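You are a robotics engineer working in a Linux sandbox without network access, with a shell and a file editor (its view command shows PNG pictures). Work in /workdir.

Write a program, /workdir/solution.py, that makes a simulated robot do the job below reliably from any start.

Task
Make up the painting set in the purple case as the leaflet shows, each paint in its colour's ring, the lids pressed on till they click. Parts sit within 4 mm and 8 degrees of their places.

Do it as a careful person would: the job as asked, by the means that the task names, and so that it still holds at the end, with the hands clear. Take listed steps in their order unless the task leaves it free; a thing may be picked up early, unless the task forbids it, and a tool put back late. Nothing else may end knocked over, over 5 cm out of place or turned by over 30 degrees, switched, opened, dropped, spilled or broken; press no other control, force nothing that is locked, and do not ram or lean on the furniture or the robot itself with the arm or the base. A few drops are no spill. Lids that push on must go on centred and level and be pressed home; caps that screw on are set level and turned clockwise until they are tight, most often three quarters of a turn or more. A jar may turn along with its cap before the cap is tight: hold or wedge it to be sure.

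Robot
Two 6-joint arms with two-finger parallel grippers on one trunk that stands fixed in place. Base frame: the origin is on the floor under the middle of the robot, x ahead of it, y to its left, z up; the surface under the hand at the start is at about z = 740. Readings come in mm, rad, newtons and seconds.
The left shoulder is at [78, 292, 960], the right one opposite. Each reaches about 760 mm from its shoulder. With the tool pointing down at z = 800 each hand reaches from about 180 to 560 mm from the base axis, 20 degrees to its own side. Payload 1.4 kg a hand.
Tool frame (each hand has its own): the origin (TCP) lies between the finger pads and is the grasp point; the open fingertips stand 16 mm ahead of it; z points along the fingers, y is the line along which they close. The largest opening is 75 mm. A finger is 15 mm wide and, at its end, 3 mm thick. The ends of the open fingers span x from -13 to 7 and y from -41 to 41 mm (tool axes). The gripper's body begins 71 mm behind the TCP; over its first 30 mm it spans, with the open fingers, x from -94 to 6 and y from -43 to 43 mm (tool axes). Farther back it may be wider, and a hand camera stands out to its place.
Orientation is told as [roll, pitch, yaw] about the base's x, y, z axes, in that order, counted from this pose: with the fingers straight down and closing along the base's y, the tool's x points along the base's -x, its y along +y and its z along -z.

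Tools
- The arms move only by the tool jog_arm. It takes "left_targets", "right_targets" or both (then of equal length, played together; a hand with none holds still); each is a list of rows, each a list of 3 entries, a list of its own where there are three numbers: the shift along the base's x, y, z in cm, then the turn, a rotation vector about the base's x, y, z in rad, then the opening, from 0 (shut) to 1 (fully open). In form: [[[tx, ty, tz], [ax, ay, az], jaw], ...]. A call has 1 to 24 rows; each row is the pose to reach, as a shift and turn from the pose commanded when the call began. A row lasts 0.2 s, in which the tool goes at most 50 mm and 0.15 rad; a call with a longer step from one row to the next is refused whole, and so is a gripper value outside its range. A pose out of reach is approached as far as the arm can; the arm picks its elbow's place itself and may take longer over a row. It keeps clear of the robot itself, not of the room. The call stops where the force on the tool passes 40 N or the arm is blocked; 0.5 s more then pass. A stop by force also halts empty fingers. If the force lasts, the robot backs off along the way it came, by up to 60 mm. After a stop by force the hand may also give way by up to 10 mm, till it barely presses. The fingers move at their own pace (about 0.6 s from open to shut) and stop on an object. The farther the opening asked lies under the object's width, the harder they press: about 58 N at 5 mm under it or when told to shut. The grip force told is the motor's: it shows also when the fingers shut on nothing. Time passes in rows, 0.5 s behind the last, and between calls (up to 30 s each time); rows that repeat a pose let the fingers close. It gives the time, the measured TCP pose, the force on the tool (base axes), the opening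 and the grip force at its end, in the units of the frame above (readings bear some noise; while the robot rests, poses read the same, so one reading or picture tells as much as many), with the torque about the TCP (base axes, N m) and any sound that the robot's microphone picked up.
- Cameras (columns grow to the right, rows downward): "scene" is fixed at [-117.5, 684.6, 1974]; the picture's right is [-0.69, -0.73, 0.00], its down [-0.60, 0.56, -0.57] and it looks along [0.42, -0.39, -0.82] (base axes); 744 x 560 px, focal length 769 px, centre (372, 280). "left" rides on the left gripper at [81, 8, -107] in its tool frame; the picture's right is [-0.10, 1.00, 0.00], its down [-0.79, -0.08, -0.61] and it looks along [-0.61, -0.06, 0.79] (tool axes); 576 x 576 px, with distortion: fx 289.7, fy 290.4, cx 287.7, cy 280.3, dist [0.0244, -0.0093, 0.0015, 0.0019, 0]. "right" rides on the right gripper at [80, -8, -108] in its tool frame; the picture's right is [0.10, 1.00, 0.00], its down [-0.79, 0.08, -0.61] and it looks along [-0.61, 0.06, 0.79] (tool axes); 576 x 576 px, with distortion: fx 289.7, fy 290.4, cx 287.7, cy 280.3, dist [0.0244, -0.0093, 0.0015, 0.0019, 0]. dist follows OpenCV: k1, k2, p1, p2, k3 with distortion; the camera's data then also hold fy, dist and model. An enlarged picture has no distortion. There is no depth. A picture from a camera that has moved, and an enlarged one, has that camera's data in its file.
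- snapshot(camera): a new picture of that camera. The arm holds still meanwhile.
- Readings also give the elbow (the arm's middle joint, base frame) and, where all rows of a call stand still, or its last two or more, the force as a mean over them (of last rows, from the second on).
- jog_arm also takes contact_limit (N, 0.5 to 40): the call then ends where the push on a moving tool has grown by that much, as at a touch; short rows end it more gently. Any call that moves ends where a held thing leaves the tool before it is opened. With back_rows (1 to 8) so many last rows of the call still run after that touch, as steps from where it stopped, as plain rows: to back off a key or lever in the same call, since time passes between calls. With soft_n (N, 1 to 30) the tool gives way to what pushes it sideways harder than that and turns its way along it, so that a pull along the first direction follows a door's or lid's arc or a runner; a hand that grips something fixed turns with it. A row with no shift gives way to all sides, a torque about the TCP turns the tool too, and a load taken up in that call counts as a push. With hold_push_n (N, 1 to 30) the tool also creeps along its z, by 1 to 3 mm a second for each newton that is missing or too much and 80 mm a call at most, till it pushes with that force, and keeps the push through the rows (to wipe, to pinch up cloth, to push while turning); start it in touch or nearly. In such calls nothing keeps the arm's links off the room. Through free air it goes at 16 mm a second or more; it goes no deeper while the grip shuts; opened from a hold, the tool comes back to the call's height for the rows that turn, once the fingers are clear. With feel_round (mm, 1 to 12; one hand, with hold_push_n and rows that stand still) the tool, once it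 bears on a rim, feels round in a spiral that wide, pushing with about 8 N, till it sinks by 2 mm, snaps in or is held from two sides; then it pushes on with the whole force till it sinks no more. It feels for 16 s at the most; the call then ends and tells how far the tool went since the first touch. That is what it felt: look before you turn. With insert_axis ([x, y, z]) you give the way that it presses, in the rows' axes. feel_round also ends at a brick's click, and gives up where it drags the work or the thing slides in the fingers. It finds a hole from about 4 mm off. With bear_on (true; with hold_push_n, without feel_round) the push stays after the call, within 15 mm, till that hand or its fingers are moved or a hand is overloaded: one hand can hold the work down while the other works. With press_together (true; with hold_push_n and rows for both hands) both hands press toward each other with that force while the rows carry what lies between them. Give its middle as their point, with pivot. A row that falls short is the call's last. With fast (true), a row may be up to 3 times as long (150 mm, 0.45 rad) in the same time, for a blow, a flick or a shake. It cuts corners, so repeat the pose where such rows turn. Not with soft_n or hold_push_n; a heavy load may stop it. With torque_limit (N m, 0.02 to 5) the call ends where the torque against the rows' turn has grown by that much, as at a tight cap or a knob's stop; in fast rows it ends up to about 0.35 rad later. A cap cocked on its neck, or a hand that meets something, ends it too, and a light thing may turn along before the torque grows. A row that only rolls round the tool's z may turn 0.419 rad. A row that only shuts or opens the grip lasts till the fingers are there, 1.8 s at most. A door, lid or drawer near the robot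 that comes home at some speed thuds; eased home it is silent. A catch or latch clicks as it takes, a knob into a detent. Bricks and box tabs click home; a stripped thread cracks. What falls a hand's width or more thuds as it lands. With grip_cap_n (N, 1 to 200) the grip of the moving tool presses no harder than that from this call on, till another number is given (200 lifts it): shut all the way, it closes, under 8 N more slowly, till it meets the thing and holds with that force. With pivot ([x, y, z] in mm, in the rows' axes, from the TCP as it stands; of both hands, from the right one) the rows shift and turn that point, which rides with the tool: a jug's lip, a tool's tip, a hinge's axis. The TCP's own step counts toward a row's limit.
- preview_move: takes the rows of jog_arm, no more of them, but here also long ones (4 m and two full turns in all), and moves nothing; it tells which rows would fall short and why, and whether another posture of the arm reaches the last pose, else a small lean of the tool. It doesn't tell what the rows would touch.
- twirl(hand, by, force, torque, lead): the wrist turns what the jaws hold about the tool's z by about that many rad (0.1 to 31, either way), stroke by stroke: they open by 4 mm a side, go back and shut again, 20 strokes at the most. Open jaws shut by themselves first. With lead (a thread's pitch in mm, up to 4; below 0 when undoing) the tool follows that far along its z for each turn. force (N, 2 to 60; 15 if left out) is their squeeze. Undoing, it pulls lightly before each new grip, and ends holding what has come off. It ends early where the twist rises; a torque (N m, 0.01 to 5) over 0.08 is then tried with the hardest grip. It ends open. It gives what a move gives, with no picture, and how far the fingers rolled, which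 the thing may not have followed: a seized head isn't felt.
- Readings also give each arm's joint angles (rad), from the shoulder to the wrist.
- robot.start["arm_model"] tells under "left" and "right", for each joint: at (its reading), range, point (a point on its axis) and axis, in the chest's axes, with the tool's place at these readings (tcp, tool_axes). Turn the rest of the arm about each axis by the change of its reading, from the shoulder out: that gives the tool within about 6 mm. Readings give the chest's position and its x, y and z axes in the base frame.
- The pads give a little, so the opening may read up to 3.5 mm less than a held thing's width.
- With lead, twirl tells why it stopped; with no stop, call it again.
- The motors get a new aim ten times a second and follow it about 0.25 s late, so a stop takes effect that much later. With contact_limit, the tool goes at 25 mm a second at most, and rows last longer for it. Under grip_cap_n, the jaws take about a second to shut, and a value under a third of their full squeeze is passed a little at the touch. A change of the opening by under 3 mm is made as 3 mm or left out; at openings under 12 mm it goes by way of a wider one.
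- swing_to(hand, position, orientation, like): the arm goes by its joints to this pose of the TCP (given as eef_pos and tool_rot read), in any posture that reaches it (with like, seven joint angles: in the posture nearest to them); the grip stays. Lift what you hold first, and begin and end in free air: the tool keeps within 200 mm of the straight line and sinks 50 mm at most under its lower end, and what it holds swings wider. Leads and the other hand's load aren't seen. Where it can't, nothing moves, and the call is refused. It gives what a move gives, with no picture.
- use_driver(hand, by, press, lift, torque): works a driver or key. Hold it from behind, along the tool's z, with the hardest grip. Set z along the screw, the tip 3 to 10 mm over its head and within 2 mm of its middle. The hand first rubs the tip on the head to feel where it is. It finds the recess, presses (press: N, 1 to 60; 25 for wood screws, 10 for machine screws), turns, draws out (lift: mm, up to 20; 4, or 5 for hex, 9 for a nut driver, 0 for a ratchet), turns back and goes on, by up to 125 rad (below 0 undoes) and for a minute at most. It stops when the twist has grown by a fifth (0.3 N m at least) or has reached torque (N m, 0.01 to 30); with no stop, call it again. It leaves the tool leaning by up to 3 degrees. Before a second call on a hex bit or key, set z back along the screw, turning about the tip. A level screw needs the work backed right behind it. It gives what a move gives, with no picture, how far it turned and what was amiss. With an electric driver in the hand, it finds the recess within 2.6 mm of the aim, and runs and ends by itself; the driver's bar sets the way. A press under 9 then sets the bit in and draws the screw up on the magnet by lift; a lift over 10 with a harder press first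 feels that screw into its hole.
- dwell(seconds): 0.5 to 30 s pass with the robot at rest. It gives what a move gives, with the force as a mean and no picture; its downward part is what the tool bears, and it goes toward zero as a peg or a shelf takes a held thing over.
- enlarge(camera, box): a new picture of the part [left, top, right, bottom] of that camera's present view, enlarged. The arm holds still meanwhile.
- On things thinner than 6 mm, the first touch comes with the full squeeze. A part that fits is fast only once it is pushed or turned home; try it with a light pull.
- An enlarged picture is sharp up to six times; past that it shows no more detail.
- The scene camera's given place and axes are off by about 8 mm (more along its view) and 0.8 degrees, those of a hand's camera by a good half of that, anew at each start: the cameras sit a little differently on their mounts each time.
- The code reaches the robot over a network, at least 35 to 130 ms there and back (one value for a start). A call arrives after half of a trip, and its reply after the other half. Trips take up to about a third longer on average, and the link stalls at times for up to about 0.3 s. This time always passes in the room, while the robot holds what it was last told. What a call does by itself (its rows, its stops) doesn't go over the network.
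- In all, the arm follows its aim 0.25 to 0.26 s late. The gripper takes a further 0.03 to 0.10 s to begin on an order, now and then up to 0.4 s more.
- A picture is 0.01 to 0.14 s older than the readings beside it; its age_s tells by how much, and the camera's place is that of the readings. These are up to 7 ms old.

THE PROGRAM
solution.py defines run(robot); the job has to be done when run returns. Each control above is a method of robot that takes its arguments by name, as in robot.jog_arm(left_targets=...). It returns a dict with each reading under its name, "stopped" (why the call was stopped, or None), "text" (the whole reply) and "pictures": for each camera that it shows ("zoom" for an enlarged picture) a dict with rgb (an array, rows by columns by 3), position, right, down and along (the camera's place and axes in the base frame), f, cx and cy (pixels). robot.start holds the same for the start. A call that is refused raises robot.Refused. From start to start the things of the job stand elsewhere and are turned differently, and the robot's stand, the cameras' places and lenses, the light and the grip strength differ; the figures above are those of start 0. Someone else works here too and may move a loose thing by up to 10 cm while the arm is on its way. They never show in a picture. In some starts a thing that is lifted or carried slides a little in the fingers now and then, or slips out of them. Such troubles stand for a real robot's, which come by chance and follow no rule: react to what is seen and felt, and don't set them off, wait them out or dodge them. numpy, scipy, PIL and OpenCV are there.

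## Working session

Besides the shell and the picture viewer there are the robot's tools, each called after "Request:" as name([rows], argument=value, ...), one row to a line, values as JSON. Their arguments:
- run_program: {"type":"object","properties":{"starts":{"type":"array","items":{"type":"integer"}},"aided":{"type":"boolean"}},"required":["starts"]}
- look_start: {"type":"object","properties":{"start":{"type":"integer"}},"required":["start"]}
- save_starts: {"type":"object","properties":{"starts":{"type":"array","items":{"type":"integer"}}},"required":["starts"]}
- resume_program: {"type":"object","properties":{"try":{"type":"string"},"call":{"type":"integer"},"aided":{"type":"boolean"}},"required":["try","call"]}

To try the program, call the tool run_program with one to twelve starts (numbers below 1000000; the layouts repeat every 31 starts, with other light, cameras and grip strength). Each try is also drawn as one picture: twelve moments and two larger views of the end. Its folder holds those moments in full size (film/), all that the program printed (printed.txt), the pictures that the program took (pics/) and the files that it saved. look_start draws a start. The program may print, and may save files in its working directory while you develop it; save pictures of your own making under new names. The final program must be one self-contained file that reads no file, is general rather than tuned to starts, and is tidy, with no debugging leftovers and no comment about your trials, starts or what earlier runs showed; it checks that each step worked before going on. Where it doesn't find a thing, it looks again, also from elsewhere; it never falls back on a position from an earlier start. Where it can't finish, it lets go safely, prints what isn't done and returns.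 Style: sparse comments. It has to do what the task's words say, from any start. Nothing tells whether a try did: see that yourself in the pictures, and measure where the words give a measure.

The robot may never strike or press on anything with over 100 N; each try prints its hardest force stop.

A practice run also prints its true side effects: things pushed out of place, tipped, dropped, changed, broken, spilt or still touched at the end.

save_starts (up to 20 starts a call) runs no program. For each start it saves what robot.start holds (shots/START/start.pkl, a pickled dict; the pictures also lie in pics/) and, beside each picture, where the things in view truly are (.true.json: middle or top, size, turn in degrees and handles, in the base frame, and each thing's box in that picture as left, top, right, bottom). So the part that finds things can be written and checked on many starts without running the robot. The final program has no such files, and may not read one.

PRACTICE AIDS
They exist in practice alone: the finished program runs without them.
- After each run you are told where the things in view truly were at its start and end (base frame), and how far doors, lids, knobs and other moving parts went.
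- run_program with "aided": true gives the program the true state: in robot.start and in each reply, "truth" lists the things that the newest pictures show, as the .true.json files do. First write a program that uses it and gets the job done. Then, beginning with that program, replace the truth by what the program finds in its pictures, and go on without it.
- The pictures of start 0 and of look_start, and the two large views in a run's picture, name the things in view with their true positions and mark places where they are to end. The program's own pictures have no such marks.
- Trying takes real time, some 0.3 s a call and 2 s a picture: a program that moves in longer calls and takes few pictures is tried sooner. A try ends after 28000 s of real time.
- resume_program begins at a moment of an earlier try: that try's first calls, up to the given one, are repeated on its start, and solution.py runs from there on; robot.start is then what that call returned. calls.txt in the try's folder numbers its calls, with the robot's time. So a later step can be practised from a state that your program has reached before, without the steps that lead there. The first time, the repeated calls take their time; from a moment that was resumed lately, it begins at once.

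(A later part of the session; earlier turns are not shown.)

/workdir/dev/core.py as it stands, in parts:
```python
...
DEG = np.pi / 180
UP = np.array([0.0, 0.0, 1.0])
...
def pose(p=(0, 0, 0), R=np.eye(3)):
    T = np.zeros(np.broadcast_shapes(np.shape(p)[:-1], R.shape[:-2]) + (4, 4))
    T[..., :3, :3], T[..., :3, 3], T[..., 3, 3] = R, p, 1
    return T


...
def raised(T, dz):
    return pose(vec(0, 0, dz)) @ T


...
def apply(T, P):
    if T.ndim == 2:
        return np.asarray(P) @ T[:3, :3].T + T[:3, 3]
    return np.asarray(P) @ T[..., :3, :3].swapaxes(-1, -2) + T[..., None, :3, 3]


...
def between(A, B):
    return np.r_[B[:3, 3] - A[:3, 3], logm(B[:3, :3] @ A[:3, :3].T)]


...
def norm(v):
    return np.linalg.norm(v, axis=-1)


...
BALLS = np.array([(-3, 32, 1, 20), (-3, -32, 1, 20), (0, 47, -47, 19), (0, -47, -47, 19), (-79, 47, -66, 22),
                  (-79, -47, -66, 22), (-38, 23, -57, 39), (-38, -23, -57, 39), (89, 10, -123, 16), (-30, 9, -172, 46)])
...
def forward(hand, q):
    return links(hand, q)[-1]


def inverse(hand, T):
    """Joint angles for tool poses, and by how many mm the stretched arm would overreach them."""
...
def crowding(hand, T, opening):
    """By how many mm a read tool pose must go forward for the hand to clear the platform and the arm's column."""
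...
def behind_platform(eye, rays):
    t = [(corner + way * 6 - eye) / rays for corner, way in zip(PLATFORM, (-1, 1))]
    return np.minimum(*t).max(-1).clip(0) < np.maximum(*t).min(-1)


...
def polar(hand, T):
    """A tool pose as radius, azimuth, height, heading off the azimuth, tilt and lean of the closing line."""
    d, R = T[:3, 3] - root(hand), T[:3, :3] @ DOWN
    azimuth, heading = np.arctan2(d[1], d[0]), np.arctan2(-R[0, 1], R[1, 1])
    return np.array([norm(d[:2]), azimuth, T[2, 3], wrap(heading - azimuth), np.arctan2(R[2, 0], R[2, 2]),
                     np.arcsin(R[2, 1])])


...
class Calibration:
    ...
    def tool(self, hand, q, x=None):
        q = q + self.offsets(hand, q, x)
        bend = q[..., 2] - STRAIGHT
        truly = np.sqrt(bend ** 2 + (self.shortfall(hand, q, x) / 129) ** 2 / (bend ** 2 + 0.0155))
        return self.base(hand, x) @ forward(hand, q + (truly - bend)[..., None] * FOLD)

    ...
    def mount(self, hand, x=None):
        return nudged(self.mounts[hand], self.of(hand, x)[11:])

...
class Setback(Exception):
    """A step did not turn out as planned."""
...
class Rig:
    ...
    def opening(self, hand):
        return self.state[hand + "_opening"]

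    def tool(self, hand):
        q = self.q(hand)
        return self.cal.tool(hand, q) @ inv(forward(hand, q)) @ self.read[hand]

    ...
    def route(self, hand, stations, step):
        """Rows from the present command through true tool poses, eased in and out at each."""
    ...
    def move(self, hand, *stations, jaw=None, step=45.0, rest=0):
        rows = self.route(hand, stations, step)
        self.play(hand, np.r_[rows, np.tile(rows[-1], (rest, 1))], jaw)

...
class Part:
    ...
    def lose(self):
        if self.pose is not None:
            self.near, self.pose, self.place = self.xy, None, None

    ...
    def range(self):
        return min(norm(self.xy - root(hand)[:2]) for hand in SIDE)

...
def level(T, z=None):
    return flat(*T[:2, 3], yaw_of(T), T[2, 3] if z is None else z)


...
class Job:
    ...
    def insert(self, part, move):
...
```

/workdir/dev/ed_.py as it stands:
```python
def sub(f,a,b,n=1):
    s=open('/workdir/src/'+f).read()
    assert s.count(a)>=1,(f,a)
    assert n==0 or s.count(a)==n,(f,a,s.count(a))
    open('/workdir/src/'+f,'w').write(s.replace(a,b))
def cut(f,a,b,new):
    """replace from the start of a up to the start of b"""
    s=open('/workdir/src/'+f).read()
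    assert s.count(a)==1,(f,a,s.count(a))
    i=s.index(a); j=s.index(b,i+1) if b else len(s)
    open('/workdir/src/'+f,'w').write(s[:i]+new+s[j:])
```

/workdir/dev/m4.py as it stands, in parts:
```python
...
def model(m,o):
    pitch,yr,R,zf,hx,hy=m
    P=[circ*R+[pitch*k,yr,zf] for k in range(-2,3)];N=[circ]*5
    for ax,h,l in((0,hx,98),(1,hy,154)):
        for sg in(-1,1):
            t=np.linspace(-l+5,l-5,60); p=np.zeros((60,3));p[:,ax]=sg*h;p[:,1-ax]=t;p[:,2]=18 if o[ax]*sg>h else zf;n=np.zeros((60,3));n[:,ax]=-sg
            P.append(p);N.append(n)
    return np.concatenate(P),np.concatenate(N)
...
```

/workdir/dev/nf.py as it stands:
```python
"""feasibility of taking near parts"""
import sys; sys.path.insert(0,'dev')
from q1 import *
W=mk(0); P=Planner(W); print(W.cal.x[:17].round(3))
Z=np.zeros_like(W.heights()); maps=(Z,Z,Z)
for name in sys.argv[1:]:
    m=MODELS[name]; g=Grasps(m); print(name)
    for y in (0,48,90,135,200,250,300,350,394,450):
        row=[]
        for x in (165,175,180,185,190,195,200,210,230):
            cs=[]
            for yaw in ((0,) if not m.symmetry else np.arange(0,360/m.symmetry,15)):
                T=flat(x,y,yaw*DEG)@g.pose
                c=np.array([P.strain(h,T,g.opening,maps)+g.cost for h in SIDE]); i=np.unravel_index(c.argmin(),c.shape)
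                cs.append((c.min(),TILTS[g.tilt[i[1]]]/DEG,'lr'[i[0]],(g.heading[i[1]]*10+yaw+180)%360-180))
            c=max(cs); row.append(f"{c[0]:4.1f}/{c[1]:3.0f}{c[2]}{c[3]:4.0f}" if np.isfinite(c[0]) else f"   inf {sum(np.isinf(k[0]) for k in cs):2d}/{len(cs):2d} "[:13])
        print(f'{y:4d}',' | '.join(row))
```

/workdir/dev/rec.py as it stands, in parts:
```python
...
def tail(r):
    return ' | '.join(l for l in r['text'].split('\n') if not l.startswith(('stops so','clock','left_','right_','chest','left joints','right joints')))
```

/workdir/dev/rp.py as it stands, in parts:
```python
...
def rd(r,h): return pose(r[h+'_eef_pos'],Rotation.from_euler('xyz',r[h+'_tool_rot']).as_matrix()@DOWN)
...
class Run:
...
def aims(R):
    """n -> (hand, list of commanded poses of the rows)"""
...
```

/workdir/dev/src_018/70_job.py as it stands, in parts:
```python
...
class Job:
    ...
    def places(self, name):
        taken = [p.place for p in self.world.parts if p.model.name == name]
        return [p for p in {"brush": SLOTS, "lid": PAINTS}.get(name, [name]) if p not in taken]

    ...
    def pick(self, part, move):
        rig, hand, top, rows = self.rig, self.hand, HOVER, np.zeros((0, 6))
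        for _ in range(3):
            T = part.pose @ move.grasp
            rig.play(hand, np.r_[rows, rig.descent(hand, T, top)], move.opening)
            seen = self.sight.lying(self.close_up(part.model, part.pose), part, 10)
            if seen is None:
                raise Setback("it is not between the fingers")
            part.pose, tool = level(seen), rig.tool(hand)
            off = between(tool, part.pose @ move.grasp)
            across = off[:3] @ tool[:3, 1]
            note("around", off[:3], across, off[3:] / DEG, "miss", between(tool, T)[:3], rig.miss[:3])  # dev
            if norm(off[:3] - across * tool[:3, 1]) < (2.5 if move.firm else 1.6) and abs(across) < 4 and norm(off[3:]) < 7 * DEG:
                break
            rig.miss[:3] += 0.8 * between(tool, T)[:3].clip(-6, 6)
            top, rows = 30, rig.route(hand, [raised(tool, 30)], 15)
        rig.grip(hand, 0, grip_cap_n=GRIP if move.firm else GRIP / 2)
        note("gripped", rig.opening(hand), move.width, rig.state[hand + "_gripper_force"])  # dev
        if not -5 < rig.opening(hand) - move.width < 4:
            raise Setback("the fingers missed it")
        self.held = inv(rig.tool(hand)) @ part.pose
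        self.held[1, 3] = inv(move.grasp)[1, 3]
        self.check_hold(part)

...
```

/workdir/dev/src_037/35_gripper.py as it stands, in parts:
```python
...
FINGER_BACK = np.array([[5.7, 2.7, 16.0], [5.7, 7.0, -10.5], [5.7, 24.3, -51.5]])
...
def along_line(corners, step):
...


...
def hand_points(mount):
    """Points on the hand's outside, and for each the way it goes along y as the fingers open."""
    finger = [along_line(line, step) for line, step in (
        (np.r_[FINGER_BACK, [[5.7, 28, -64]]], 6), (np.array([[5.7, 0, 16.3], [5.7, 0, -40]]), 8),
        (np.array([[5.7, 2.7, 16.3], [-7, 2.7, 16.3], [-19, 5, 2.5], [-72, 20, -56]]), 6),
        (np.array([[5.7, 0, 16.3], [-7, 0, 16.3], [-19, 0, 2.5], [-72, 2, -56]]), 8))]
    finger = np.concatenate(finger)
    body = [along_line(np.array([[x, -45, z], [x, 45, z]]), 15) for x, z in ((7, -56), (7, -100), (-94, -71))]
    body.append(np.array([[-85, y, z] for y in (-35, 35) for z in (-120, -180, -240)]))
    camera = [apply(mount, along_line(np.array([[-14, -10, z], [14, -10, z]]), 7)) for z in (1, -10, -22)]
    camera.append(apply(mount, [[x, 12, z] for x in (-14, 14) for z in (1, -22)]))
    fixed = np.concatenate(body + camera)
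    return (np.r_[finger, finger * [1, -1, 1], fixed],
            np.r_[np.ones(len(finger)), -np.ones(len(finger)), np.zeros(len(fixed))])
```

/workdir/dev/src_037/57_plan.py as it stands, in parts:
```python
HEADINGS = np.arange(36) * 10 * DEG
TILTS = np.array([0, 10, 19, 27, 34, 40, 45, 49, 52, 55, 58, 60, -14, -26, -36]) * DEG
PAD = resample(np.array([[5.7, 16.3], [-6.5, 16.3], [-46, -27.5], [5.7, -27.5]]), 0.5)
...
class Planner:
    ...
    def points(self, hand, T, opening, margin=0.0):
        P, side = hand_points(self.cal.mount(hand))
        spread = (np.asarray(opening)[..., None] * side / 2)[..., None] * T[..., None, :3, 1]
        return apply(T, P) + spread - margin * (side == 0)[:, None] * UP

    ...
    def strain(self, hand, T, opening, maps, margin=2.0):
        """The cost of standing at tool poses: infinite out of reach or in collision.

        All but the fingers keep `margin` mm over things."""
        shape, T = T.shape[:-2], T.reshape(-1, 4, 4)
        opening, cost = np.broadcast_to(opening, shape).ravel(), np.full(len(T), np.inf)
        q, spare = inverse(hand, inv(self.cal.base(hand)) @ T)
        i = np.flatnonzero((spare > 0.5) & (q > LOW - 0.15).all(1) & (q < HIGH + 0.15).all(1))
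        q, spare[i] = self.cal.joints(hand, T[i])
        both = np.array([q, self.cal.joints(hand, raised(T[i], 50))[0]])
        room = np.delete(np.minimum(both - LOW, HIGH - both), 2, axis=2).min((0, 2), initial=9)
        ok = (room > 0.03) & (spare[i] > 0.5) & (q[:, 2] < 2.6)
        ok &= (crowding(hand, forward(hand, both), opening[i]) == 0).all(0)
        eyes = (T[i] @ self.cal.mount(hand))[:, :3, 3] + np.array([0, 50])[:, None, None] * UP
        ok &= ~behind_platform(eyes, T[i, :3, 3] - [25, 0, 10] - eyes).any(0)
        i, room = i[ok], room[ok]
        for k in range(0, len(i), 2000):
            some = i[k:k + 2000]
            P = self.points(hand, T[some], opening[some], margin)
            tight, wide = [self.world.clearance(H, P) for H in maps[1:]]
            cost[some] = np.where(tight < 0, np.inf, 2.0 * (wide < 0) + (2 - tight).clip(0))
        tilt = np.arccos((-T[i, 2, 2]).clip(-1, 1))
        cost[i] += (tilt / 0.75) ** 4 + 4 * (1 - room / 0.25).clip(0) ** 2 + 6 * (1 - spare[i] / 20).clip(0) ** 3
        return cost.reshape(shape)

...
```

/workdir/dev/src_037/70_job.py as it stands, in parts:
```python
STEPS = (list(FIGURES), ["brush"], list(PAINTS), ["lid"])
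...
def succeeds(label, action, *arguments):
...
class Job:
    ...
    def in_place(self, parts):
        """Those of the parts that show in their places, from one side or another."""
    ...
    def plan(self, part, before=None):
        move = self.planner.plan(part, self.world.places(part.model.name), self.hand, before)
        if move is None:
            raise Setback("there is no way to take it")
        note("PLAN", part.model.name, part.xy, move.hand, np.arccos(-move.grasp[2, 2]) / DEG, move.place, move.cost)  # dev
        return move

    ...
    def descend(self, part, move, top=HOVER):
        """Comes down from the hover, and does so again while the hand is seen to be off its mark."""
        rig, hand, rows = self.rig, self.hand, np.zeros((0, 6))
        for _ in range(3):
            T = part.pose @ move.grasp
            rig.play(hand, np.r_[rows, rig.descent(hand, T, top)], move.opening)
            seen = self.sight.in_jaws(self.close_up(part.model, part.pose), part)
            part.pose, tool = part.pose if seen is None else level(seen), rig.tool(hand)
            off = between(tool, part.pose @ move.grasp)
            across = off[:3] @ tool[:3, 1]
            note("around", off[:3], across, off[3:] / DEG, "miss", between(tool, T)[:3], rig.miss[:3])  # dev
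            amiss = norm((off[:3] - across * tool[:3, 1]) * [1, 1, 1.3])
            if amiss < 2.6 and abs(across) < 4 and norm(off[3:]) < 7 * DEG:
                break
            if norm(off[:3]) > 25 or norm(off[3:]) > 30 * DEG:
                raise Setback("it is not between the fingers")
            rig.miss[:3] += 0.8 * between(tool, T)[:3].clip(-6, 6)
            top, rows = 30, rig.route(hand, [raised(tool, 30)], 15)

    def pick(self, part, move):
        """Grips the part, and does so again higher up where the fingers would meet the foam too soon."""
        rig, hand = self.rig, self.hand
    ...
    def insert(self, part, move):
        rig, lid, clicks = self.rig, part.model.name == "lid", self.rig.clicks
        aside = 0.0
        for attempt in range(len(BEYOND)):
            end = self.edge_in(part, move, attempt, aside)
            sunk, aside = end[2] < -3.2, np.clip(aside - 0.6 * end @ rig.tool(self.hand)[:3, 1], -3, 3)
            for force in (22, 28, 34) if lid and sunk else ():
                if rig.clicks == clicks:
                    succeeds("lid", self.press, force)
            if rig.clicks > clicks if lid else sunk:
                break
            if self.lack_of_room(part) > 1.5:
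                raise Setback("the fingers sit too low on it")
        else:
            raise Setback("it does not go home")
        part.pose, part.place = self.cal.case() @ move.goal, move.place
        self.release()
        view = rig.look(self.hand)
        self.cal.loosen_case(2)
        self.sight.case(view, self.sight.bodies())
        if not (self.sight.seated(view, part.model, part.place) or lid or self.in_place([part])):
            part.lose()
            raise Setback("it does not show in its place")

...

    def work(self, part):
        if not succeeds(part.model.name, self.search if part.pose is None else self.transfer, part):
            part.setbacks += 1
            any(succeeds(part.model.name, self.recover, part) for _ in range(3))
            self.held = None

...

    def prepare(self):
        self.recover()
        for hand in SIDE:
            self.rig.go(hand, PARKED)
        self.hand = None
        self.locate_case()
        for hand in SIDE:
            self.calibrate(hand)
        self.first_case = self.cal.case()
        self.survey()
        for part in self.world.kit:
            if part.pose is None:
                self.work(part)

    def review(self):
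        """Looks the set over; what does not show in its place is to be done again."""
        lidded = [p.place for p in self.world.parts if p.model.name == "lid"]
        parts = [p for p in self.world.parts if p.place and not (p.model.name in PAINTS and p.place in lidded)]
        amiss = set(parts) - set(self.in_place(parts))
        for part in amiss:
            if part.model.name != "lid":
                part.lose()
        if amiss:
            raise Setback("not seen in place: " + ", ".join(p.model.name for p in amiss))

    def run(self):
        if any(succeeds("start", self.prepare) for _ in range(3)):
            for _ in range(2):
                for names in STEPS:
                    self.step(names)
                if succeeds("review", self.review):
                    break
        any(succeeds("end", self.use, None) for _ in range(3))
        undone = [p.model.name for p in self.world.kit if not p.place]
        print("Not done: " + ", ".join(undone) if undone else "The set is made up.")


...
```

```bash
cd /workdir/dev && python3 - <<'E'
from ed_ import *
cut('35_gripper.py','''    finger = [along_line(line, step) for line, step in (''','''    body = [''','''    lines = (np.r_[FINGER_BACK, [[5.7, 28, -64]]], np.array([[5.7, 0, 16.3], [5.7, 0, -40]]),
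             np.array([[5.7, 2.7, 16.3], [-7, 2.7, 16.3], [-94, 22, -50]]),
             np.array([[5.7, 0, 16.3], [-7, 0, 16.3], [-94, 2, -50], [-94, 22, -50], [-94, 22, -64]]))
    finger = np.concatenate([along_line(line, 7) for line in lines])
''')
sub('57_plan.py','60, -14, -26, -36]','60, -14, -24, -32]')
sub('57_plan.py','''spread - margin * (side == 0)[:, None] * UP''','''spread - margin * (norm(P) > 55)[:, None] * UP''')
sub('57_plan.py','All but the fingers keep','All but the fingertips keep')
cut('57_plan.py','''        ok &= (crowding(hand, forward''','''        for k in range(0, len(i), 2000)''','''        crowded, hover_crowded = crowding(hand, forward(hand, both), opening[i])
        eyes = (T[i] @ self.cal.mount(hand))[:, :3, 3] + np.array([0, 50])[:, None, None] * UP
        hidden, half_hidden = [behind_platform(eyes, T[i, :3, 3] - [d, 0, 10] - eyes).any(0) for d in (5, 25)]
        ok &= (crowded == 0) & (hover_crowded < 20) & ~hidden
        i, room, cramp = i[ok], room[ok], (3 * half_hidden + hover_crowded / 4)[ok]
''')
sub('57_plan.py','''        cost[i] += (tilt / 0.75) ** 4 + 4 * (1 - room / 0.25).clip(0) ** 2 + 6 * (1 - spare[i] / 20).clip(0) ** 3
''','''        cramp += 4 * (1 - room / 0.25).clip(0) ** 2 + 6 * (1 - spare[i] / 20).clip(0) ** 3
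        cost[i] += (tilt / 0.75) ** 4 + cramp
''')
cut('70_job.py','''            part.pose, tool = part.pose if seen is None''','''            off = between(tool, part.pose @ move.grasp)''','''            if seen is None:
                raise Setback("it does not show between the fingers")
            part.pose, tool = level(seen), rig.tool(hand)
''')
sub('70_job.py','''< 7 * DEG:
                break
            if norm(off[:3]) > 25''','''< 7 * DEG:
                return
            if norm(off[:3]) > 25''')
sub('70_job.py','''            top, rows = 30, rig.route(hand, [raised(tool, 30)], 15)
''','''            top, rows = 30, rig.route(hand, [raised(tool, 30)], 15)
        if off[2] < -3.8:
            raise Setback("something holds the hand up")
''')
sub('70_job.py','''                raise Setback("the fingers sit too low on it")
''','''                raise Setback("the fingers sit too low on it")
            if attempt and end[2] > 5:
                raise Setback("something is in the way")
''')
cut('70_job.py','''    def work(self, part):''','''    def prepare(self):''','''    def next_part(self):
        for names in STEPS:
            todo = [p for p in self.world.kit if p.model.name in names and not p.place and p.setbacks < 6]
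            todo = [p for p in todo if self.world.places(p.model.name)]
            if todo:
                return max(todo, key=self.urgency)
        return None

    def work(self, part):
        if not succeeds(part.model.name, self.search if part.pose is None else self.transfer, part):
            part.setbacks += 1
            any(succeeds(part.model.name, self.recover, part) for _ in range(3))
            self.held = None
            if part.setbacks > 1:
                succeeds("review", self.review)

''')
cut('70_job.py','''        amiss = set(parts) - set(self.in_place(parts))''','''        any(succeeds("end"''','''        seen = self.in_place(parts)
        amiss = [p for p in parts if p not in seen]
        for part in amiss:
            if part.model.name != "lid":
                part.lose()
        if amiss:
            raise Setback("not seen in place: " + ", ".join(p.model.name for p in amiss))

    def run(self):
        if any(succeeds("start", self.prepare) for _ in range(3)):
            for _ in range(3):
                for part in itertools.islice(iter(self.next_part, None), 70):
                    self.work(part)
                if succeeds("review", self.review):
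                    break
                for part in self.world.kit:
                    part.setbacks = min(part.setbacks, 3)
''')
E
cd .. && python3 dev/build.py && python3 dev/nf.py lid red daisy | cut -c1-160
```

```text
[ 0.    0.01 -0.    0.   -0.    0.    0.   -0.04 -0.   -0.   -0.02  0.    0.    0.    0.    0.    0.  ]
lid
   0    inf  1/ 1  |  6.4/-32r   0 |  5.3/-32l   0 |  5.3/-32l   0 |  2.3/-32l  20 |  2.1/-24r  20 |  2.1/-24l  20 |  1.6/ 45l-150 |  0.0/  0l -50
  48    inf  1/ 1  |  6.4/-32r   0 |  5.3/-32l   0 |  5.3/-32l   0 |  2.3/-32l  20 |  2.1/-24l -20 |  2.1/-24l  20 |  1.2/ 45r 150 |  0.0/  0l -50
  90    inf  1/ 1  |  6.4/-32r   0 |  5.3/-32l   0 |  5.3/-32l   0 |  2.3/-32l  20 |  2.1/-24l -20 |  2.1/-24l  20 |  1.2/ 45r 150 |  0.0/  0l -50
 135    inf  1/ 1  |  7.2/-32l -10 |  5.3/-32l   0 |  5.3/-32l   0 |  2.3/-32l  20 |  1.8/ 49r 160 |  1.9/ 49r 160 |  1.2/ 45r 150 |  0.0/  0l -50
 200    inf  1/ 1  |  7.2/-32l -10 |  5.3/-32l   0 |  5.3/-32l   0 |  2.3/-32l  20 |  2.1/-24l -20 |  2.1/-24l  20 |  1.2/ 45r 150 |  0.0/  0l -50
 250    inf  1/ 1  |  7.2/-32l -10 |  5.3/-32l   0 |  5.3/-32l   0 |  2.3/-32l  20 |  2.1/-24l -20 |  2.1/-24l  20 |  1.7/ 49r 140 |  0.0/  0l -40
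 300    inf  1/ 1  |  7.2/-32l -10 |  5.3/-32l   0 |  5.3/-32l   0 |  2.3/-32l  20 |  2.1/-24l -20 |  2.1/-24l  20 |  2.0/-14l -30 |  0.8/ 40r 100
 350    inf  1/ 1  |  7.2/-32l -10 |  5.3/-32l   0 |  5.3/-32l   0 |  2.3/-32l  20 |  2.1/-24l -20 |  2.1/-24l  20 |  2.0/-14l -30 |  1.7/ 49r  90
 394    inf  1/ 1  |  7.2/-32l -10 |  5.3/-32l   0 |  5.3/-32l   0 |  2.3/-32l  20 |  2.1/-24l -20 |  2.1/-24l  20 |  2.0/-14l -30 |  0.0/  0l  50
 450  2.3/-32l  60 |  2.1/-24l  20 |  2.0/-14l  10 |  2.0/-14l   0 |  0.0/  0l   0 |  0.0/  0l   0 |  0.0/  0l   0 |  0.0/  0l -20 |  0.0/  0l -50
red
   0    inf  1/ 1  |  6.4/-32r   0 |  5.3/-32l   0 |  5.3/-32l   0 |  2.3/-32l   0 |  2.1/-24r  20 |  2.1/-24l   0 |  1.6/ 45l-150 |  0.0/  0r  60
  48    inf  1/ 1  |  6.4/-32r   0 |  5.3/-32l   0 |  5.3/-32l   0 |  2.3/-32l   0 |  2.1/-24l -20 |  1.7/ 49r 150 |  1.2/ 45r 150 |  0.0/  0r  60
  90    inf  1/ 1  |  6.4/-32r   0 |  5.3/-32l   0 |  5.3/-32l   0 |  2.3/-32l   0 |  2.1/-24l -20 |  1.6/ 45r 160 |  0.9/ 40r 160 |  0.0/  0l  60
 135    inf  1/ 1  |  7.2/-32l -10 |  5.3/-32l   0 |  3.8/ 55r 160 |  1.7/ 49r 160 |  1.8/ 49r 160 |  1.2/ 45r 160 |  0.8/ 40r 160 |  0.0/  0l  60
 200    inf  1/ 1  |  7.2/-32l -10 |  5.3/-32l   0 |  5.3/-32l   0 |  2.3/-32l   0 |  2.1/-24l -20 |  1.7/ 49r 150 |  1.2/ 45r 150 |  0.0/  0l -60
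 250    inf  1/ 1  |  7.2/-32l -10 |  5.3/-32l   0 |  5.3/-32l   0 |  2.3/-32l   0 |  2.1/-24l -20 |  2.1/-24l   0 |  1.3/ 45r 140 |  0.0/  0l -40
 300    inf  1/ 1  |  7.2/-32l -10 |  5.3/-32l   0 |  5.3/-32l   0 |  2.3/-32l   0 |  2.1/-24l -20 |  2.1/-24l   0 |  1.7/ 49r 120 |  0.8/ 40r 100
 350    inf  1/ 1  |  7.2/-32l -10 |  5.3/-32l   0 |  5.3/-32l   0 |  2.3/-32l   0 |  2.1/-24l -20 |  2.1/-24l   0 |  2.0/-14l -30 |  0.0/  0l  50
 394    inf  1/ 1  |  7.2/-32l -10 |  5.3/-32l   0 |  5.3/-32l   0 |  2.3/-32l   0 |  2.1/-24l -20 |  2.1/-24l   0 |  2.0/-14l -30 |  0.0/  0l  60
 450  2.3/-32l  60 |  2.1/-24l  20 |  2.0/-14l  10 |  2.0/-14l   0 |  0.0/  0l   0 |  0.0/  0l   0 |  0.0/  0l   0 |  0.0/  0l   0 |  0.0/  0l   0
daisy
   0    inf  4/ 4  |  7.8/-32l -15 |  6.3/-32r  -5 |  5.4/-32l   0 |  2.4/-32l  30 |  2.1/-24r  30 |  2.1/-24l  30 |  2.0/-14l  45 |  0.0/  0l -60
  48    inf  4/ 4  |  7.8/-32l -15 |  6.3/-32l  -5 |  5.4/-32l   0 |  2.3/-32l  30 |  2.2/-24l -30 |  2.1/-24l  30 |  2.0/-14l  45 |  0.0/  0l -60
  90    inf  4/ 4  |  8.0/-32l -15 |  6.3/-32l  -5 |  5.4/-32l   0 |  2.3/-32l  30 |  2.2/-24l -15 |  2.1/-24l  30 |  2.0/-14l -45 |  0.0/  0l -60
 135    inf  4/ 4  |  8.3/-32l -10 |  6.3/-32l  -5 |  4.9/ 55r 160 |  2.3/-32l  30 |  2.2/-24l -15 |  2.1/-24l  30 |  1.3/ 40r 165 |  0.0/  0l -60
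 200    inf  4/ 4  |  8.3/-32l -10 |  6.3/-32l  -5 |  5.4/-32l   0 |  2.4/-32l  30 |  2.2/-24l -15 |  2.1/-24l  15 |  2.0/-14l  45 |  0.0/  0l -60
 250    inf  4/ 4  |  8.3/-32l -10 |  6.3/-32l  -5 |  5.4/-32l   0 |  2.4/-32l  30 |  2.2/-24l -15 |  2.1/-24l  30 |  2.1/-14l -30 |  0.2/ 27r  90
 300    inf  4/ 4  |  8.3/-32l -10 |  6.3/-32l  -5 |  5.4/-32l   0 |  2.4/-32l   0 |  2.2/-24l -15 |  2.1/-24l  30 |  2.1/-14l -30 |  0.8/ 40r 105
 350    inf  4/ 4  |  8.3/-32l -10 |  6.3/-32l  -5 |  5.4/-32l   0 |  2.4/-32l   0 |  2.2/-24l -15 |  2.1/-24l  30 |  2.1/-14l -30 |  2.0/-14l  45
 394    inf  4/ 4  |  8.3/-32l -10 |  6.3/-32l  -5 |  5.4/-32l   0 |  2.4/-32l -30 |  2.2/-24l -15 |  2.1/-24l  30 |  2.1/-14l -30 |  0.0/  0l  75
 450  2.5/-32l  45 |  2.3/-32l  60 |  2.3/-24l   0 |  2.1/-24l  15 |  0.7/  0l  -5 |  0.7/  0l  -5 |  0.1/  0l   0 |  0.0/  0l  75 |  0.0/  0l 105
```

```bash
cd /workdir/dev && python3 - <<'E'
from ed_ import *
sub('70_job.py','''        if move is None:
            raise Setback("there is no way''','''        if move is None:
            part.setbacks += 2
            raise Setback("there is no way''')
sub('70_job.py','''                if succeeds("review", self.review):
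                    break
                for part''','''                if succeeds("review", self.review) and all(part.place for part in self.world.kit):
                    break
                for part''')
E
cd .. && python3 dev/build.py && (python3 dev/q1.py $(seq 0 15) > /tmp/qa.txt 2>&1 & python3 dev/q1.py $(seq 16 30) > /tmp/qb.txt 2>&1; wait; cat /tmp/qa.txt /tmp/qb.txt)
```

```text
0 L 16 star:l54(3)Dl45 blue:l57(3)Dl45
1 L 2 pink:r0(9)tl27
2 L 1 
3 L 1 
4 L 1 
5 L 4 butt:r60(7)Dr49 red:r69(9)Dr55tl19
6 L 1 
7 L 4 hear:l34(11)tl19 red:r63(5)Dr52tl34
8 L 2 
9 L 2 
10 L 2 
11 L 1 
12 L 1 
13 L 3 red:r54(8)Dr49tl0
14 L 1 
15 L 1 
16 L 15 butt:r40(13)tr19
17 L 3 pink:r60(4)Dr45
18 L 1 
19 L 2 butt:l19(10)tr10
20 L 2 butt:l34(11)tl0
21 L 2 
22 L 1 
23 L 3 
24 L 2 butt:l24(15)tl0
25 L 2 hear:l34(11)tl0
26 L 2 
27 L 1 
28 L 1 
29 L 1 brus:l0(10)tl0
30 L 2 
```

```bash
cd /workdir && grep -n -B14 "SETBACK brush" runs/037_start24/notes.txt | cut -c1-190; echo; grep -n "" runs/037_start67/notes.txt | awk -F: '$1>=20' | sed -n '1,400p' | grep -n -m1 "PLAN butterfly"; awk '/PLAN butterfly/{f=1} f{print} /EDGE butterfly/{exit}' runs/037_start67/notes.txt | cut -c1-190
```

```text
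153-[182] EDGE brush u [-0.1  1. ] end [-0.2  0.3 -7.8] [-0.1  0.4  0.2]
154-[184] case left 183 0.92 0.49
155-[184] seated brush [ 0.6 -0.9  0.2] [0. 0. 0.] 0.97 0.88 1.00
156-[184] PLAN brush [199.1 397.3] left 36.00 slot 2 2.07
157-[186] lying brush [-0.6 -0.5 -3. ] 751.49 0.90 0.91 0.87
158-[187] lying brush [0.1 0.2 0.2] 751.71 0.91 0.91 0.87
159-[187] PLAN brush [198.6 397. ] left 36.00 slot 2 3.54
160-[188] OUT OF REACH ]
161-right_elbow: [79.2, -195.1, 1192.0]
162-left joints allow a turn about the tool's z of: [0.349, -3.84]
163-chest position: [-0.2, -0.0, 960.0]
164-chest axes: [[1.0, 0.0, 0.0], [0.0, 1.0, 0.0], [0.0, 0.0, 1.0]]
165-[190] confirm brush [-0.3 -0.1  0. ] [-0.  -0.   0.1] 0.92 0.82 0.82
166-[190] around [  2.    1.  -37.1] 23.66 [ 0.2 -0.  -0.1] miss [  2.3   1.2 -37.1] [0.5 0.5 0.3]
167:[190] SETBACK brush it is not between the fingers
--
175-chest axes: [[1.0, 0.0, 0.0], [0.0, 1.0, 0.0], [0.0, 0.0, 1.0]]
176-[203] lying brush [ 3.2  5.  -2. ] 752.05 0.95 0.95 0.91
177-[204] lying brush [0.  0.1 0.1] 752.13 0.96 0.96 0.91
178-[204] PLAN brush [198.7 397.1] left 37.18 slot 2 13.83
179-[206] lying brush [ 0.1 -0.3 -0.3] 751.84 0.93 0.93 0.93
180-[207] lying brush [-0.  0.  0.] 751.86 0.96 0.94 0.93
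181-[207] PLAN brush [198.7 396.8] left 37.18 slot 2 5.96
182-[208] OUT OF REACH 
183-right_elbow: [78.9, -195.9, 1191.9]
184-left joints allow a turn about the tool's z of: [0.349, -3.491]
185-chest position: [-0.2, -0.0, 960.0]
186-chest axes: [[1.0, 0.0, 0.0], [0.0, 1.0, 0.0], [0.0, 0.0, 1.0]]
187-[210] confirm brush [-0.1 -0.1 -0.1] [-0.2 -0.   0.1] 0.92 0.85 0.90
188-[210] around [  0.2  -0.3 -40.2] 23.56 [ 0.1  0.3 -0.4] miss [  0.3  -0.1 -40.1] [-0.2  0.2 -0.7]
189:[210] SETBACK brush it is not between the fingers

2:21:[40] PLAN butterfly [719.8   2.7] right 66.00 None 7.56
[40] PLAN butterfly [719.8   2.7] right 66.00 None 7.56
[44] lying butterfly [-1.6  4.3 -0.9] 739.14 0.90 0.90 1.00
[45] lying butterfly [-0. -0.  0.] 739.17 0.90 0.90 1.00
[45] PLAN butterfly [718.1   7. ] right 66.00 None 7.72
[47] lying butterfly [-0.6  0.1  0.5] 739.62 0.83 0.84 0.86
[48] lying butterfly [-0.   0.1 -0.1] 739.55 0.87 0.87 0.86
[48] PLAN butterfly [717.5   7.2] right 60.00 None 7.44
[51] lying butterfly [ 0.6 -0.  -1.3] 738.27 0.79 0.78 0.78
[52] lying butterfly [-0.1 -0.2  0.3] 738.56 0.86 0.86 0.78
[52] PLAN butterfly [718.   7.] right 66.00 None 7.73
[55] lying butterfly [-0.1  0.2  0.8] 739.34 0.88 0.88 0.84
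[56] lying butterfly [-0.4  0.1  0.2] 739.55 0.87 0.87 0.85
[56] PLAN butterfly [717.6   7.3] right 60.00 None 7.52
[59] lying butterfly [ 0.4  0.3 -1.6] 737.90 0.83 0.82 0.76
[60] lying butterfly [-0.1 -0.4  0.5] 738.41 0.87 0.87 0.76
[60] PLAN butterfly [718.    7.3] right 66.00 None 7.77
[60] SETBACK butterfly the hand does not come to rest
[65] closer butterfly [720.6   3.8 739.5] 0.82 ('butterfly', np.float64(0.9017324098988124))
[65] scan right lost []
[65] PLAN butterfly [719.8   3.3] right 66.00 None 7.56
[67] lying butterfly [-1.5  3.5 -0.8] 739.23 0.91 0.90 1.00
[68] lying butterfly [-0.1  0.  -0. ] 739.21 0.91 0.91 1.00
[68] PLAN butterfly [718.2   6.8] right 60.00 None 7.73
[71] lying butterfly [-0.3 -0.2 -1.6] 737.64 0.85 0.86 0.73
[72] lying butterfly [0.  0.6 0.8] 738.49 0.87 0.87 0.73
[72] PLAN butterfly [717.9   7.2] right 60.00 None 7.74
[74] confirm butterfly [-0.3 -0.4  0.2] [ 0.2 -0.2 -0.3] 0.88 0.57 0.62
[74] around [-0.1  0.1 -0.1] 0.07 [-0.2  0.3 -0. ] miss [ 0.2  0.5 -0.2] [0.3 0.  0.3]
[76] confirm butterfly [ 1.4 -0.6 -1.5] [ 0.7 -0.2  0.2] 0.93 0.64 0.50
[76] DRAG butterfly tool [-14.3  -0.8  -2.6] part [-12.9   0.1  -1.5   0.7  -0.2   0.2]
[78] confirm butterfly [ 1.7  0.2 -1.7] [ 0.8 -0.2 -0.9] 0.93 0.60 0.50
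[78] DRAG butterfly tool [-26.6  -1.3  -2.6] part [-24.9   0.1  -1.7   0.8  -0.2  -0.9]
[80] confirm butterfly [ 0.9 -0.4 -1. ] [ 0.5  0.4 -1.4] 0.91 0.52 0.50
[80] DRAG butterfly tool [-39.8  -1.1  -2.5] part [-38.6  -0.4  -1.    0.5   0.4  -1.4]
[81] PLAN butterfly [679.    6.5] right 49.00 butterfly 15.29
[83] lying butterfly [-0.7 -0.6  1.1] 739.73 0.84 0.84 1.00
[84] lying butterfly [-0.1 -0.1  0. ] 739.78 0.87 0.87 1.00
[84] PLAN butterfly [678.2   5.8] right 49.00 butterfly 14.52
[86] confirm butterfly [ 1.2 -0.   0.8] [ 0.2 -1.2 -0.1] 0.44 0.55 0.66
[86] around [ 3.1  0.9 -0.5] -1.06 [ 0.1 -0.3 -0.1] miss [ 1.9  0.9 -1.3] [ 0.6 -0.   3.5]
[88] confirm butterfly [ 0.3  0.5 -0.4] [ 0.1 -0.6  0.6] 0.49 0.62 0.59
[88] around [1.5 0.9 2. ] -0.15 [ 0.3 -0.5  0.8] miss [1.1 0.4 2.4] [2.2 0.7 2.5]
[90] confirm butterfly [-0.8 -0.2 -0.3] [ 1.3 -0.8 -1.4] 0.62 0.62 0.70
[90] around [-0.8 -0.5 -2.6] 0.07 [ 0.2  0.1 -1.4] miss [ 0.2 -0.4 -2.3] [3.1 1.1 4.4]
[91] gripped 51.70 52.88 26.60
[92] in hand [ 0.5 -0.   1.1] [-3.8  4.   0.3] 0.49 0.46 2
[92] REGRIP butterfly 1.53
[95] confirm butterfly [-0.8  1.9 -0. ] [ 1.3 -0.9 -0.6] 0.62 0.59 0.64
[95] around [-2.6  2.4  0.1] 3.41 [ 0.1 -0.1 -0.7] miss [-1.7  0.4  0.1] [3.2 0.7 2.6]
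[96] gripped 51.50 52.88 25.90
[97] in hand [-2.4 -1.2  3.5] [-2.9  2.   1.4] 0.46 0.38 7
[97] REGRIP butterfly 4.03
[100] confirm butterfly [3.5 1.3 0.8] [ 1.5 -0.2  0.4] 0.74 0.50 0.76
[100] around [1.9 0.9 0.7] -0.38 [ 0.2 -0.3  0.6] miss [-1.6 -0.4 -0.1] [3.2 0.7 2.6]
[101] gripped 0.40 52.88 0.00
[101] SETBACK butterfly the fingers missed it
[105] closer butterfly [706.8  27.9 740.8] 0.78 ('butterfly', np.float64(0.8899273114851175))
[105] scan right lost []
[105] PLAN butterfly [707.4  27.9] left 54.00 None 4.59
[110] lying butterfly [ 1.8 -2.  -0.5] 739.80 0.91 0.91 0.88
[111] lying butterfly [-0.1 -0.  -0. ] 739.75 0.91 0.91 0.88
[111] PLAN butterfly [709.1  25.9] left 57.00 None 5.10
[114] SETBACK butterfly it is not where it was
[115] PLAN daisy [721.5 354.6] left 45.00 daisy 3.65
[118] lying daisy [0.4 0.5 0.2] 740.18 0.93 0.93 1.00
[119] lying daisy [-0. -0.  0.] 740.20 0.95 0.94 1.00
[119] PLAN daisy [721.9 355.1] left 45.00 daisy 3.66
[121] confirm daisy [-0.2  0.   0.4] [ 0.3 -0.1  0.5] 0.83 0.70 1.00
[121] around [1.2 1.  0.4] 0.75 [ 0.1 -0.1  0.5] miss [1.4 1.  0. ] [-0.  -0.5 -0.4]
[122] gripped 38.60 39.78 21.30
[123] in hand [ 0.3  0.1 -0. ] [0.2 0.3 0.7] 0.95 0.73 2
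[123] sides [0.5 2.5]
[126] in hand [-0.1  0.   0.1] [-0.3  0.5 -0.4] 0.97 0.90 2
[127] case left 288 0.77 0.60
[127] poise [ 2.1 -2.7  3.7] [-0.4 -1.   0.3] miss [ 1.5 -1.1  2.6]
[128] EDGE daisy u [-0. -1.] end [ 2.   2.3 -7. ] [0.6 0.1 0.3]
[130] case left 266 0.72 0.54
[130] seated daisy [ 0.1 -0.6  1.1] [-0.3  0.2 -0.3] 0.98 1.00 0.73
[130] PLAN star [689.7 150.1] left 40.00 star 3.69
[132] lying star [ 6.   2.3 -3.1] 739.53 0.92 0.93 1.00
[133] lying star [ 0.  -0.   0.2] 739.76 0.94 0.94 1.00
[133] PLAN star [695.7 152.4] left 40.00 star 3.90
[135] confirm star [-0.7  0.7 -0.4] [-0.1  0.5 -0.3] 0.89 0.65 1.00
[135] around [-2.9  2.4 -8.7] 1.70 [-0.   0.3 -0.3] miss [-2.2  1.6 -8.3] [ 1.6 -1.2  3.2]
[137] confirm star [ 1.1 -0.2  0.5] [ 0.  -1.1  0.7] 0.83 0.61 1.00
[137] around [ 2.5 -0.8  1.5] -0.31 [-0.2  0.   0.7] miss [ 1.4 -0.5  1. ] [-0.2  0.1 -1.6]
[139] confirm star [-1.  -0.4  0. ] [-0.1  0.4 -0.9] 0.81 0.56 1.00
[139] around [-1.  -0.3 -0.6] -0.53 [-0.  -0.3 -0.8] miss [-0.  -0.1 -0.6] [ 0.9 -0.3 -0.8]
[140] gripped 41.60 42.32 26.60
[141] in hand [ 3.2 -1.2  5.2] [-0.7  0.2 -1.6] 0.59 0.64 7
[141] REGRIP star 2.91
[144] confirm star [-0.5 -0.6  0.2] [-0.1  0.1  1.8] 0.78 0.57 1.00
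[144] around [-0.  -0.5  2.5] -0.52 [-0.2 -0.3  1.8] miss [0.5 0.4 2.3] [ 0.9 -0.3 -0.8]
[146] confirm star [-1.  -0.1 -0. ] [-0.1  0.5 -0.5] 0.87 0.58 1.00
[146] around [-0.7 -0.  -1.3] -0.19 [-0.2  0.  -0.2] miss [ 0.3 -0.1 -1.2] [ 1.3 -0.   1. ]
[147] gripped 41.40 42.32 21.40
[148] in hand [ 2.7 -0.6  3.7] [0.2 0.2 0.2] 0.74 0.68 5
[148] sides [0.3 1.8]
[150] in hand [-0.4  0.2  0.3] [-0.3  0.2 -0.3] 0.83 0.76 1
[151] case left 498 0.84 0.61
[151] poise [ 0.8 -2.1  0.3] [ 0.1 -0.3  0.1] miss [ 0.3 -0.5  0.5]
[152] EDGE star u [ 0.8 -0.6] end [ 0.6  0.9 -8.4] [0.3 0.2 0.1]
[154] case left 533 0.81 0.45
[154] seated star [ 0.1 -0.8  1. ] [-0.4  0.2 -0.3] 0.94 1.00 0.99
[154] PLAN heart [572.  545.8] left 27.00 heart 0.47
[156] lying heart [1.5 0.1 0.6] 740.57 0.95 0.95 1.00
[157] lying heart [-0.1  0.1  0. ] 740.60 0.97 0.97 1.00
[157] PLAN heart [573.3 546. ] left 27.00 heart 0.47
[159] confirm heart [-0.3  0.5 -0. ] [ 0.1 -0.2 -0. ] 0.97 0.78 1.00
[159] around [0.1 1.4 1.5] 1.34 [ 0.1 -0.3  0. ] miss [0.3 0.9 1.5] [ 0.2 -0.1  0.2]
[160] gripped 50.20 51.42 25.40
[161] in hand [-0.1 -0.1  0.2] [-0.3 -0.4  0.3] 0.98 0.78 2
[161] REGRIP heart 0.09
[164] confirm heart [-0.3 -0.2  0. ] [ 0.  -0.1 -0.1] 0.98 0.80 1.00
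[164] around [ 0.3  0.5 -1.8] 0.56 [ 0.1 -0.3 -0.1] miss [ 0.5  0.7 -1.8] [ 0.2 -0.1  0.2]
[165] gripped 50.20 51.42 26.20
[166] in hand [-1.6  0.4  0.4] [-0.4 -0.2  0.3] 0.98 0.84 1
[166] sides [0.  0.5]
[169] in hand [-0.3  0.4 -0.1] [0.2 0.2 0.8] 0.96 0.92 0
[170] case left 317 0.83 0.81
[170] poise [ 0.5 -3.8  1.1] [-0.7 -0.5 -0.6] miss [ 0.5 -1.5  0.9]
[171] EDGE heart u [ 0.6 -0.8] end [ 0.6  0.8 -6.7] [ 0.5 -0.1  0.3]
[173] case left 353 0.81 0.35
[173] seated heart [ 0.6 -0.5  0.5] [-0.4 -0.   0.2] 0.98 1.00 1.00
[173] PLAN paw [384.1 497.9] left 0.00 paw 0.05
[176] lying paw [ 0.1  1.1 -0.4] 739.60 0.92 0.92 1.00
[177] lying paw [ 0.   0.1 -0.4] 739.18 0.93 0.93 1.00
[177] PLAN paw [384.2 499. ] left 0.00 paw 0.05
[179] confirm paw [ 0.1 -0.1  0.5] [ 0.2 -0.4  0. ] 0.90 0.74 1.00
[179] around [1.2 1.3 0.9] -1.39 [ 0.2 -0.2 -0. ] miss [1.1 1.4 0.4] [ 0.2 -0.7 -0.3]
[180] gripped 41.00 42.09 26.30
[181] in hand [-0.1  0.7  0.2] [ 0.9 -0.6 -0.1] 0.92 0.66 2
[181] sides [-0.1  1.8]
[184] in hand [0.1 0.  0.1] [-0.   0.1 -0.5] 0.93 0.78 2
[185] case left 223 0.71 0.75
[185] poise [-0.7 -1.2 -1.1] [ 0.1 -0.4  0.3] miss [-0.3 -0.3 -0.5]
[186] EDGE paw u [-0.9 -0.5] end [ 0.6  1.7 -5.3] [ 0.4 -0.3  0.1]
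[188] case left 223 0.74 1.05
[188] seated paw [-1.3 -0.6 -0.4] [0.1 0.  0.1] 0.97 1.00 0.96
[188] PLAN frog [457.3 443.5] left 0.00 frog 0.06
[191] lying frog [-0.2  1.9  0.8] 740.83 0.83 0.90 1.00
[192] lying frog [-0.2  0.1  0.2] 741.08 0.84 0.92 1.00
[192] PLAN frog [456.9 445.5] left 0.00 frog 0.06
[194] confirm frog [0.1 0.4 0. ] [0.  0.  0.4] 0.86 0.54 1.00
[194] around [ 0.4  0.2 -1.1] 0.27 [-0.1  0.1  0.6] miss [ 0.3 -0.1 -1.1] [ 0.4 -0.1  0.8]
[195] gripped 35.90 37.55 25.30
[196] in hand [ 0.9 -0.1 -0.3] [-0.5 -6.5 -0.5] 0.91 0.61 2
[196] sides [0.8 0.2]
[198] in hand [-0.   0.3  0.4] [-0.2 -0.1 -0.2] 0.69 0.68 0
[199] case left 332 0.89 0.90
[199] poise [-0.4 -2.8  0.2] [0.4 0.1 0.1] miss [ 0.4 -0.5  0.8]
[200] EDGE frog u [-0.  1.] end [-0.2  0.9 -8.2] [-0.   0.1  0.1]
[202] case left 300 0.85 0.95
[202] seated frog [-0.6  0.7 -0.5] [-1.   0.7 -0.1] 0.96 1.00 1.00
[205] closer butterfly [706.8 108.1 739.7] 0.80 ('butterfly', np.float64(0.8905110318199811))
[206] closer brush [ 883.9 -191.6  749.1] 0.62 None
[206] scan left lost []
[206] PLAN butterfly [704.9 108.1] left 45.00 None 13.87
[208] lying butterfly [ 1.2 -0.2 -1. ] 739.76 0.88 0.88 1.00
[209] lying butterfly [ 0.2 -0.  -0.2] 739.52 0.89 0.89 1.00
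[209] PLAN butterfly [706.3 108. ] left 45.00 None 14.17
[211] confirm butterfly [ 0.1 -0.   1.1] [ 0.6 -1.3  0.1] 0.60 0.51 1.00
[211] around [ 0.4  1.2 -0.5] 1.30 [-0.1  0.2  0.3] miss [ 0.4  1.3 -1.6] [ 0.  -0.7  0.9]
[212] gripped 35.90 41.37 21.30
[212] SETBACK butterfly the fingers missed it
[216] closer butterfly [711.8 109.  740. ] 0.70 ('butterfly', np.float64(0.8990962643395943))
[216] scan left lost []
[216] PLAN butterfly [710.7 109.3] left 45.00 None 17.07
[218] lying butterfly [ 0.8 -3.4 -1. ] 739.63 0.85 0.85 1.00
[219] lying butterfly [-0.7 -0.4  0.3] 739.89 0.88 0.88 1.00
[219] PLAN butterfly [710.8 105.5] left 45.00 None 17.51
[221] confirm butterfly [ 0.3 -0.   0.9] [ 0.4 -1.4  0.2] 0.55 0.56 1.00
[221] around [1.6 0.1 1.3] 0.71 [-0.3 -0.3  0.1] miss [1.3 0.2 0.4] [0.1 0.1 1.5]
[222] gripped 39.70 41.37 25.90
[223] in hand [ 0.8 -0.5  0.4] [-0.2 -0.6 -0.6] 0.65 0.61 5
[226] in hand [-0.1  0.2 -0. ] [ 0.1  0.  -0.1] 0.56 0.70 2
[228] PLAN butterfly [369.3 430.2] left 19.00 butterfly 1.71
[230] lying butterfly [-0.1 -0.  -0. ] 739.96 0.90 0.90 1.00
[231] lying butterfly [-0. -0. -0.] 739.95 0.91 0.91 1.00
[231] PLAN butterfly [369.2 430.1] left 19.00 butterfly 1.71
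[233] confirm butterfly [-0.  -0.4 -0.2] [-0.4 -0.2 -0.2] 0.88 0.63 1.00
[233] around [ 0.5 -0.7 -1.6] -0.84 [ 0.  -0.1 -0.1] miss [ 0.5 -0.3 -1.5] [1.  0.1 1. ]
[234] gripped 51.50 52.71 21.30
[235] in hand [ 0.5  0.1 -0. ] [-0.1 -0.2  0.1] 0.87 0.61 2
[235] sides [inf 0.2]
[238] in hand [ 0.1  0.  -0.1] [ 0.2  0.1 -0. ] 0.88 0.71 0
[239] case left 208 0.71 0.65
[239] poise [ 1.2 -2.9  2.8] [-0.6 -0.6 -0.2] miss [ 1.  -1.2  2. ]
[240] EDGE butterfly u [-0.9  0.3] end [ 0.5  1.5 -8.1] [0.4 0.3 0.3]
```

```bash
cd /workdir && cat > /tmp/a.py <<'E'
import sys; sys.path.insert(0,'/workdir/dev')
from rp import *
R=Run('037_start24'); A=aims(R)
for n in (188,208):
    h,Ts=A[n]; r=R.L[n]['r']; print(tail(r)[:400]); print('open',R.L[n-1]['r']['left_opening'],r['left_opening'])
    for T in Ts+[rd(r,h)]:
        P=apply(T,BALLS[:,:3]); print(T[:3,3],crowding(h,pose((-10,0,0))@T,np.array(50.))-10,inverse(h,T)[0]*10)
    print(P, polar(h,T)[3:]/DEG)
E
python3 /tmp/a.py
```

```text
left hand out of reach, approached as far as the arm can: row 7 (row 7: the arm would meet the robot's body; short by 4.0 mm and 0.0 rad)
open 50.2 25.2
[202.3 406.1 816.5] -5.646909888756397 [ -3.5   4.3  22.   10.9  16.2 -15.4]
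[202.3 406.1 816.5] -5.646909888756397 [ -3.5   4.3  22.   10.9  16.2 -15.4]
[199.9 405.2 813.6] -3.2933459909522753 [ -3.4   4.4  22.1  10.8  16.2 -15.4]
[198.3 404.7 811.2] -1.7903055019395993 [ -3.4   4.5  22.2  10.7  16.2 -15.3]
[197.2 404.2 808.6] -0.6778680780629429 [ -3.4   4.6  22.2  10.6  16.3 -15.3]
[196.4 404.  806. ] 0.09525209312030825 [ -3.3   4.7  22.2  10.5  16.3 -15.3]
[195.9 403.8 798.1] 0.5462717843379608 [ -3.3   5.   22.3  10.2  16.3 -15.3]
[195.8 403.8 790.5] 0.6840468436947447 [ -3.3   5.2  22.3   9.9  16.3 -15.3]
[195.6 403.8 782.9] 0.7175030365046098 [ -3.3   5.5  22.4   9.7  16.3 -15.3]
[195.5 403.7 775.3] -1.5114937199832639 [ -3.3   5.7  22.4   9.4  16.3 -15.3]
[195.3 403.7 767.7] -4.770591379147447 [ -3.3   6.   22.4   9.1  16.3 -15.3]
[195.3 403.7 766.2] -4.743758374254554 [ -3.3   6.1  22.4   9.   16.3 -15.3]
[195.3 403.7 765.7] -4.73481824543984 [ -3.3   6.1  22.4   9.   16.3 -15.3]
[195.8 403.2 803.7] 0.7148440867959494 [ -3.4   4.7  22.3  10.4  16.2 -15.3]
[[220.8 410.1 784.7]
 [171.7 390.4 820.7]
 [257.7 424.  815.9]
 [185.6 395.1 868.9]
 [294.2 352.2 826.4]
 [222.2 323.3 879.4]
 [257.4 382.2 835.2]
 [222.1 368.1 861.1]
 [241.8 506.8 905.1]
 [307.3 401.1 938.3]] [-105.4   -4.5  -34.3]
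left hand out of reach, approached as far as the arm can: row 7 (row 7: the arm would meet the robot's body; short by 7.0 mm and 0.0 rad)
open 49.9 25.0
[200.7 408.1 816.1] -4.5555658127273375 [ -4.6   4.4  21.7  11.3  15.1 -16.4]
[200.7 408.1 816.1] -4.5555658127273375 [ -4.6   4.4  21.7  11.3  15.1 -16.4]
[198.3 406.9 813.1] -2.2196904330715768 [ -4.6   4.5  21.8  11.2  15.2 -16.3]
[196.8 406.1 810.5] -0.7260694922584605 [ -4.5   4.6  21.8  11.1  15.2 -16.3]
[195.6 405.6 807.9] 0.37993069849409267 [ -4.5   4.7  21.9  11.1  15.2 -16.3]
[194.8 405.2 805.2] 1.1484656938039848 [ -4.5   4.8  21.9  11.   15.2 -16.2]
[194.3 405.  797.3] 1.5952819549435162 [ -4.5   5.1  22.   10.7  15.2 -16.2]
[194.2 405.  789.7] 1.7306440529739575 [ -4.5   5.3  22.   10.4  15.2 -16.2]
[194.1 405.  782.1] 1.7506218208858684 [ -4.5   5.5  22.   10.1  15.2 -16.2]
[193.9 404.9 774.5] -0.5282216177571399 [ -4.5   5.8  22.1   9.8  15.2 -16.2]
[193.8 404.9 766.9] -1.2059874039394458 [ -4.5   6.   22.1   9.5  15.3 -16.2]
[193.8 404.9 765.4] -1.179608183050135 [ -4.5   6.1  22.1   9.5  15.3 -16.2]
[193.8 404.9 764.9] -1.1708187729407484 [ -4.5   6.1  22.1   9.5  15.3 -16.2]
[196.8 406.5 806.4] -0.772260322418731 [ -4.6   4.7  21.9  10.9  15.2 -16.3]
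[[221.9 413.5 787.6]
 [173.3 393.5 824.1]
 [255.6 435.3 818. ]
 [184.2 405.9 871.7]
 [298.6 369.8 839.5]
 [227.2 340.4 893.1]
 [258.5 396.5 842.7]
 [223.5 382.2 869. ]
 [226.8 526.8 894.6]
 [300.9 433.9 944.2]] [-105.6    5.2  -34.8]
```

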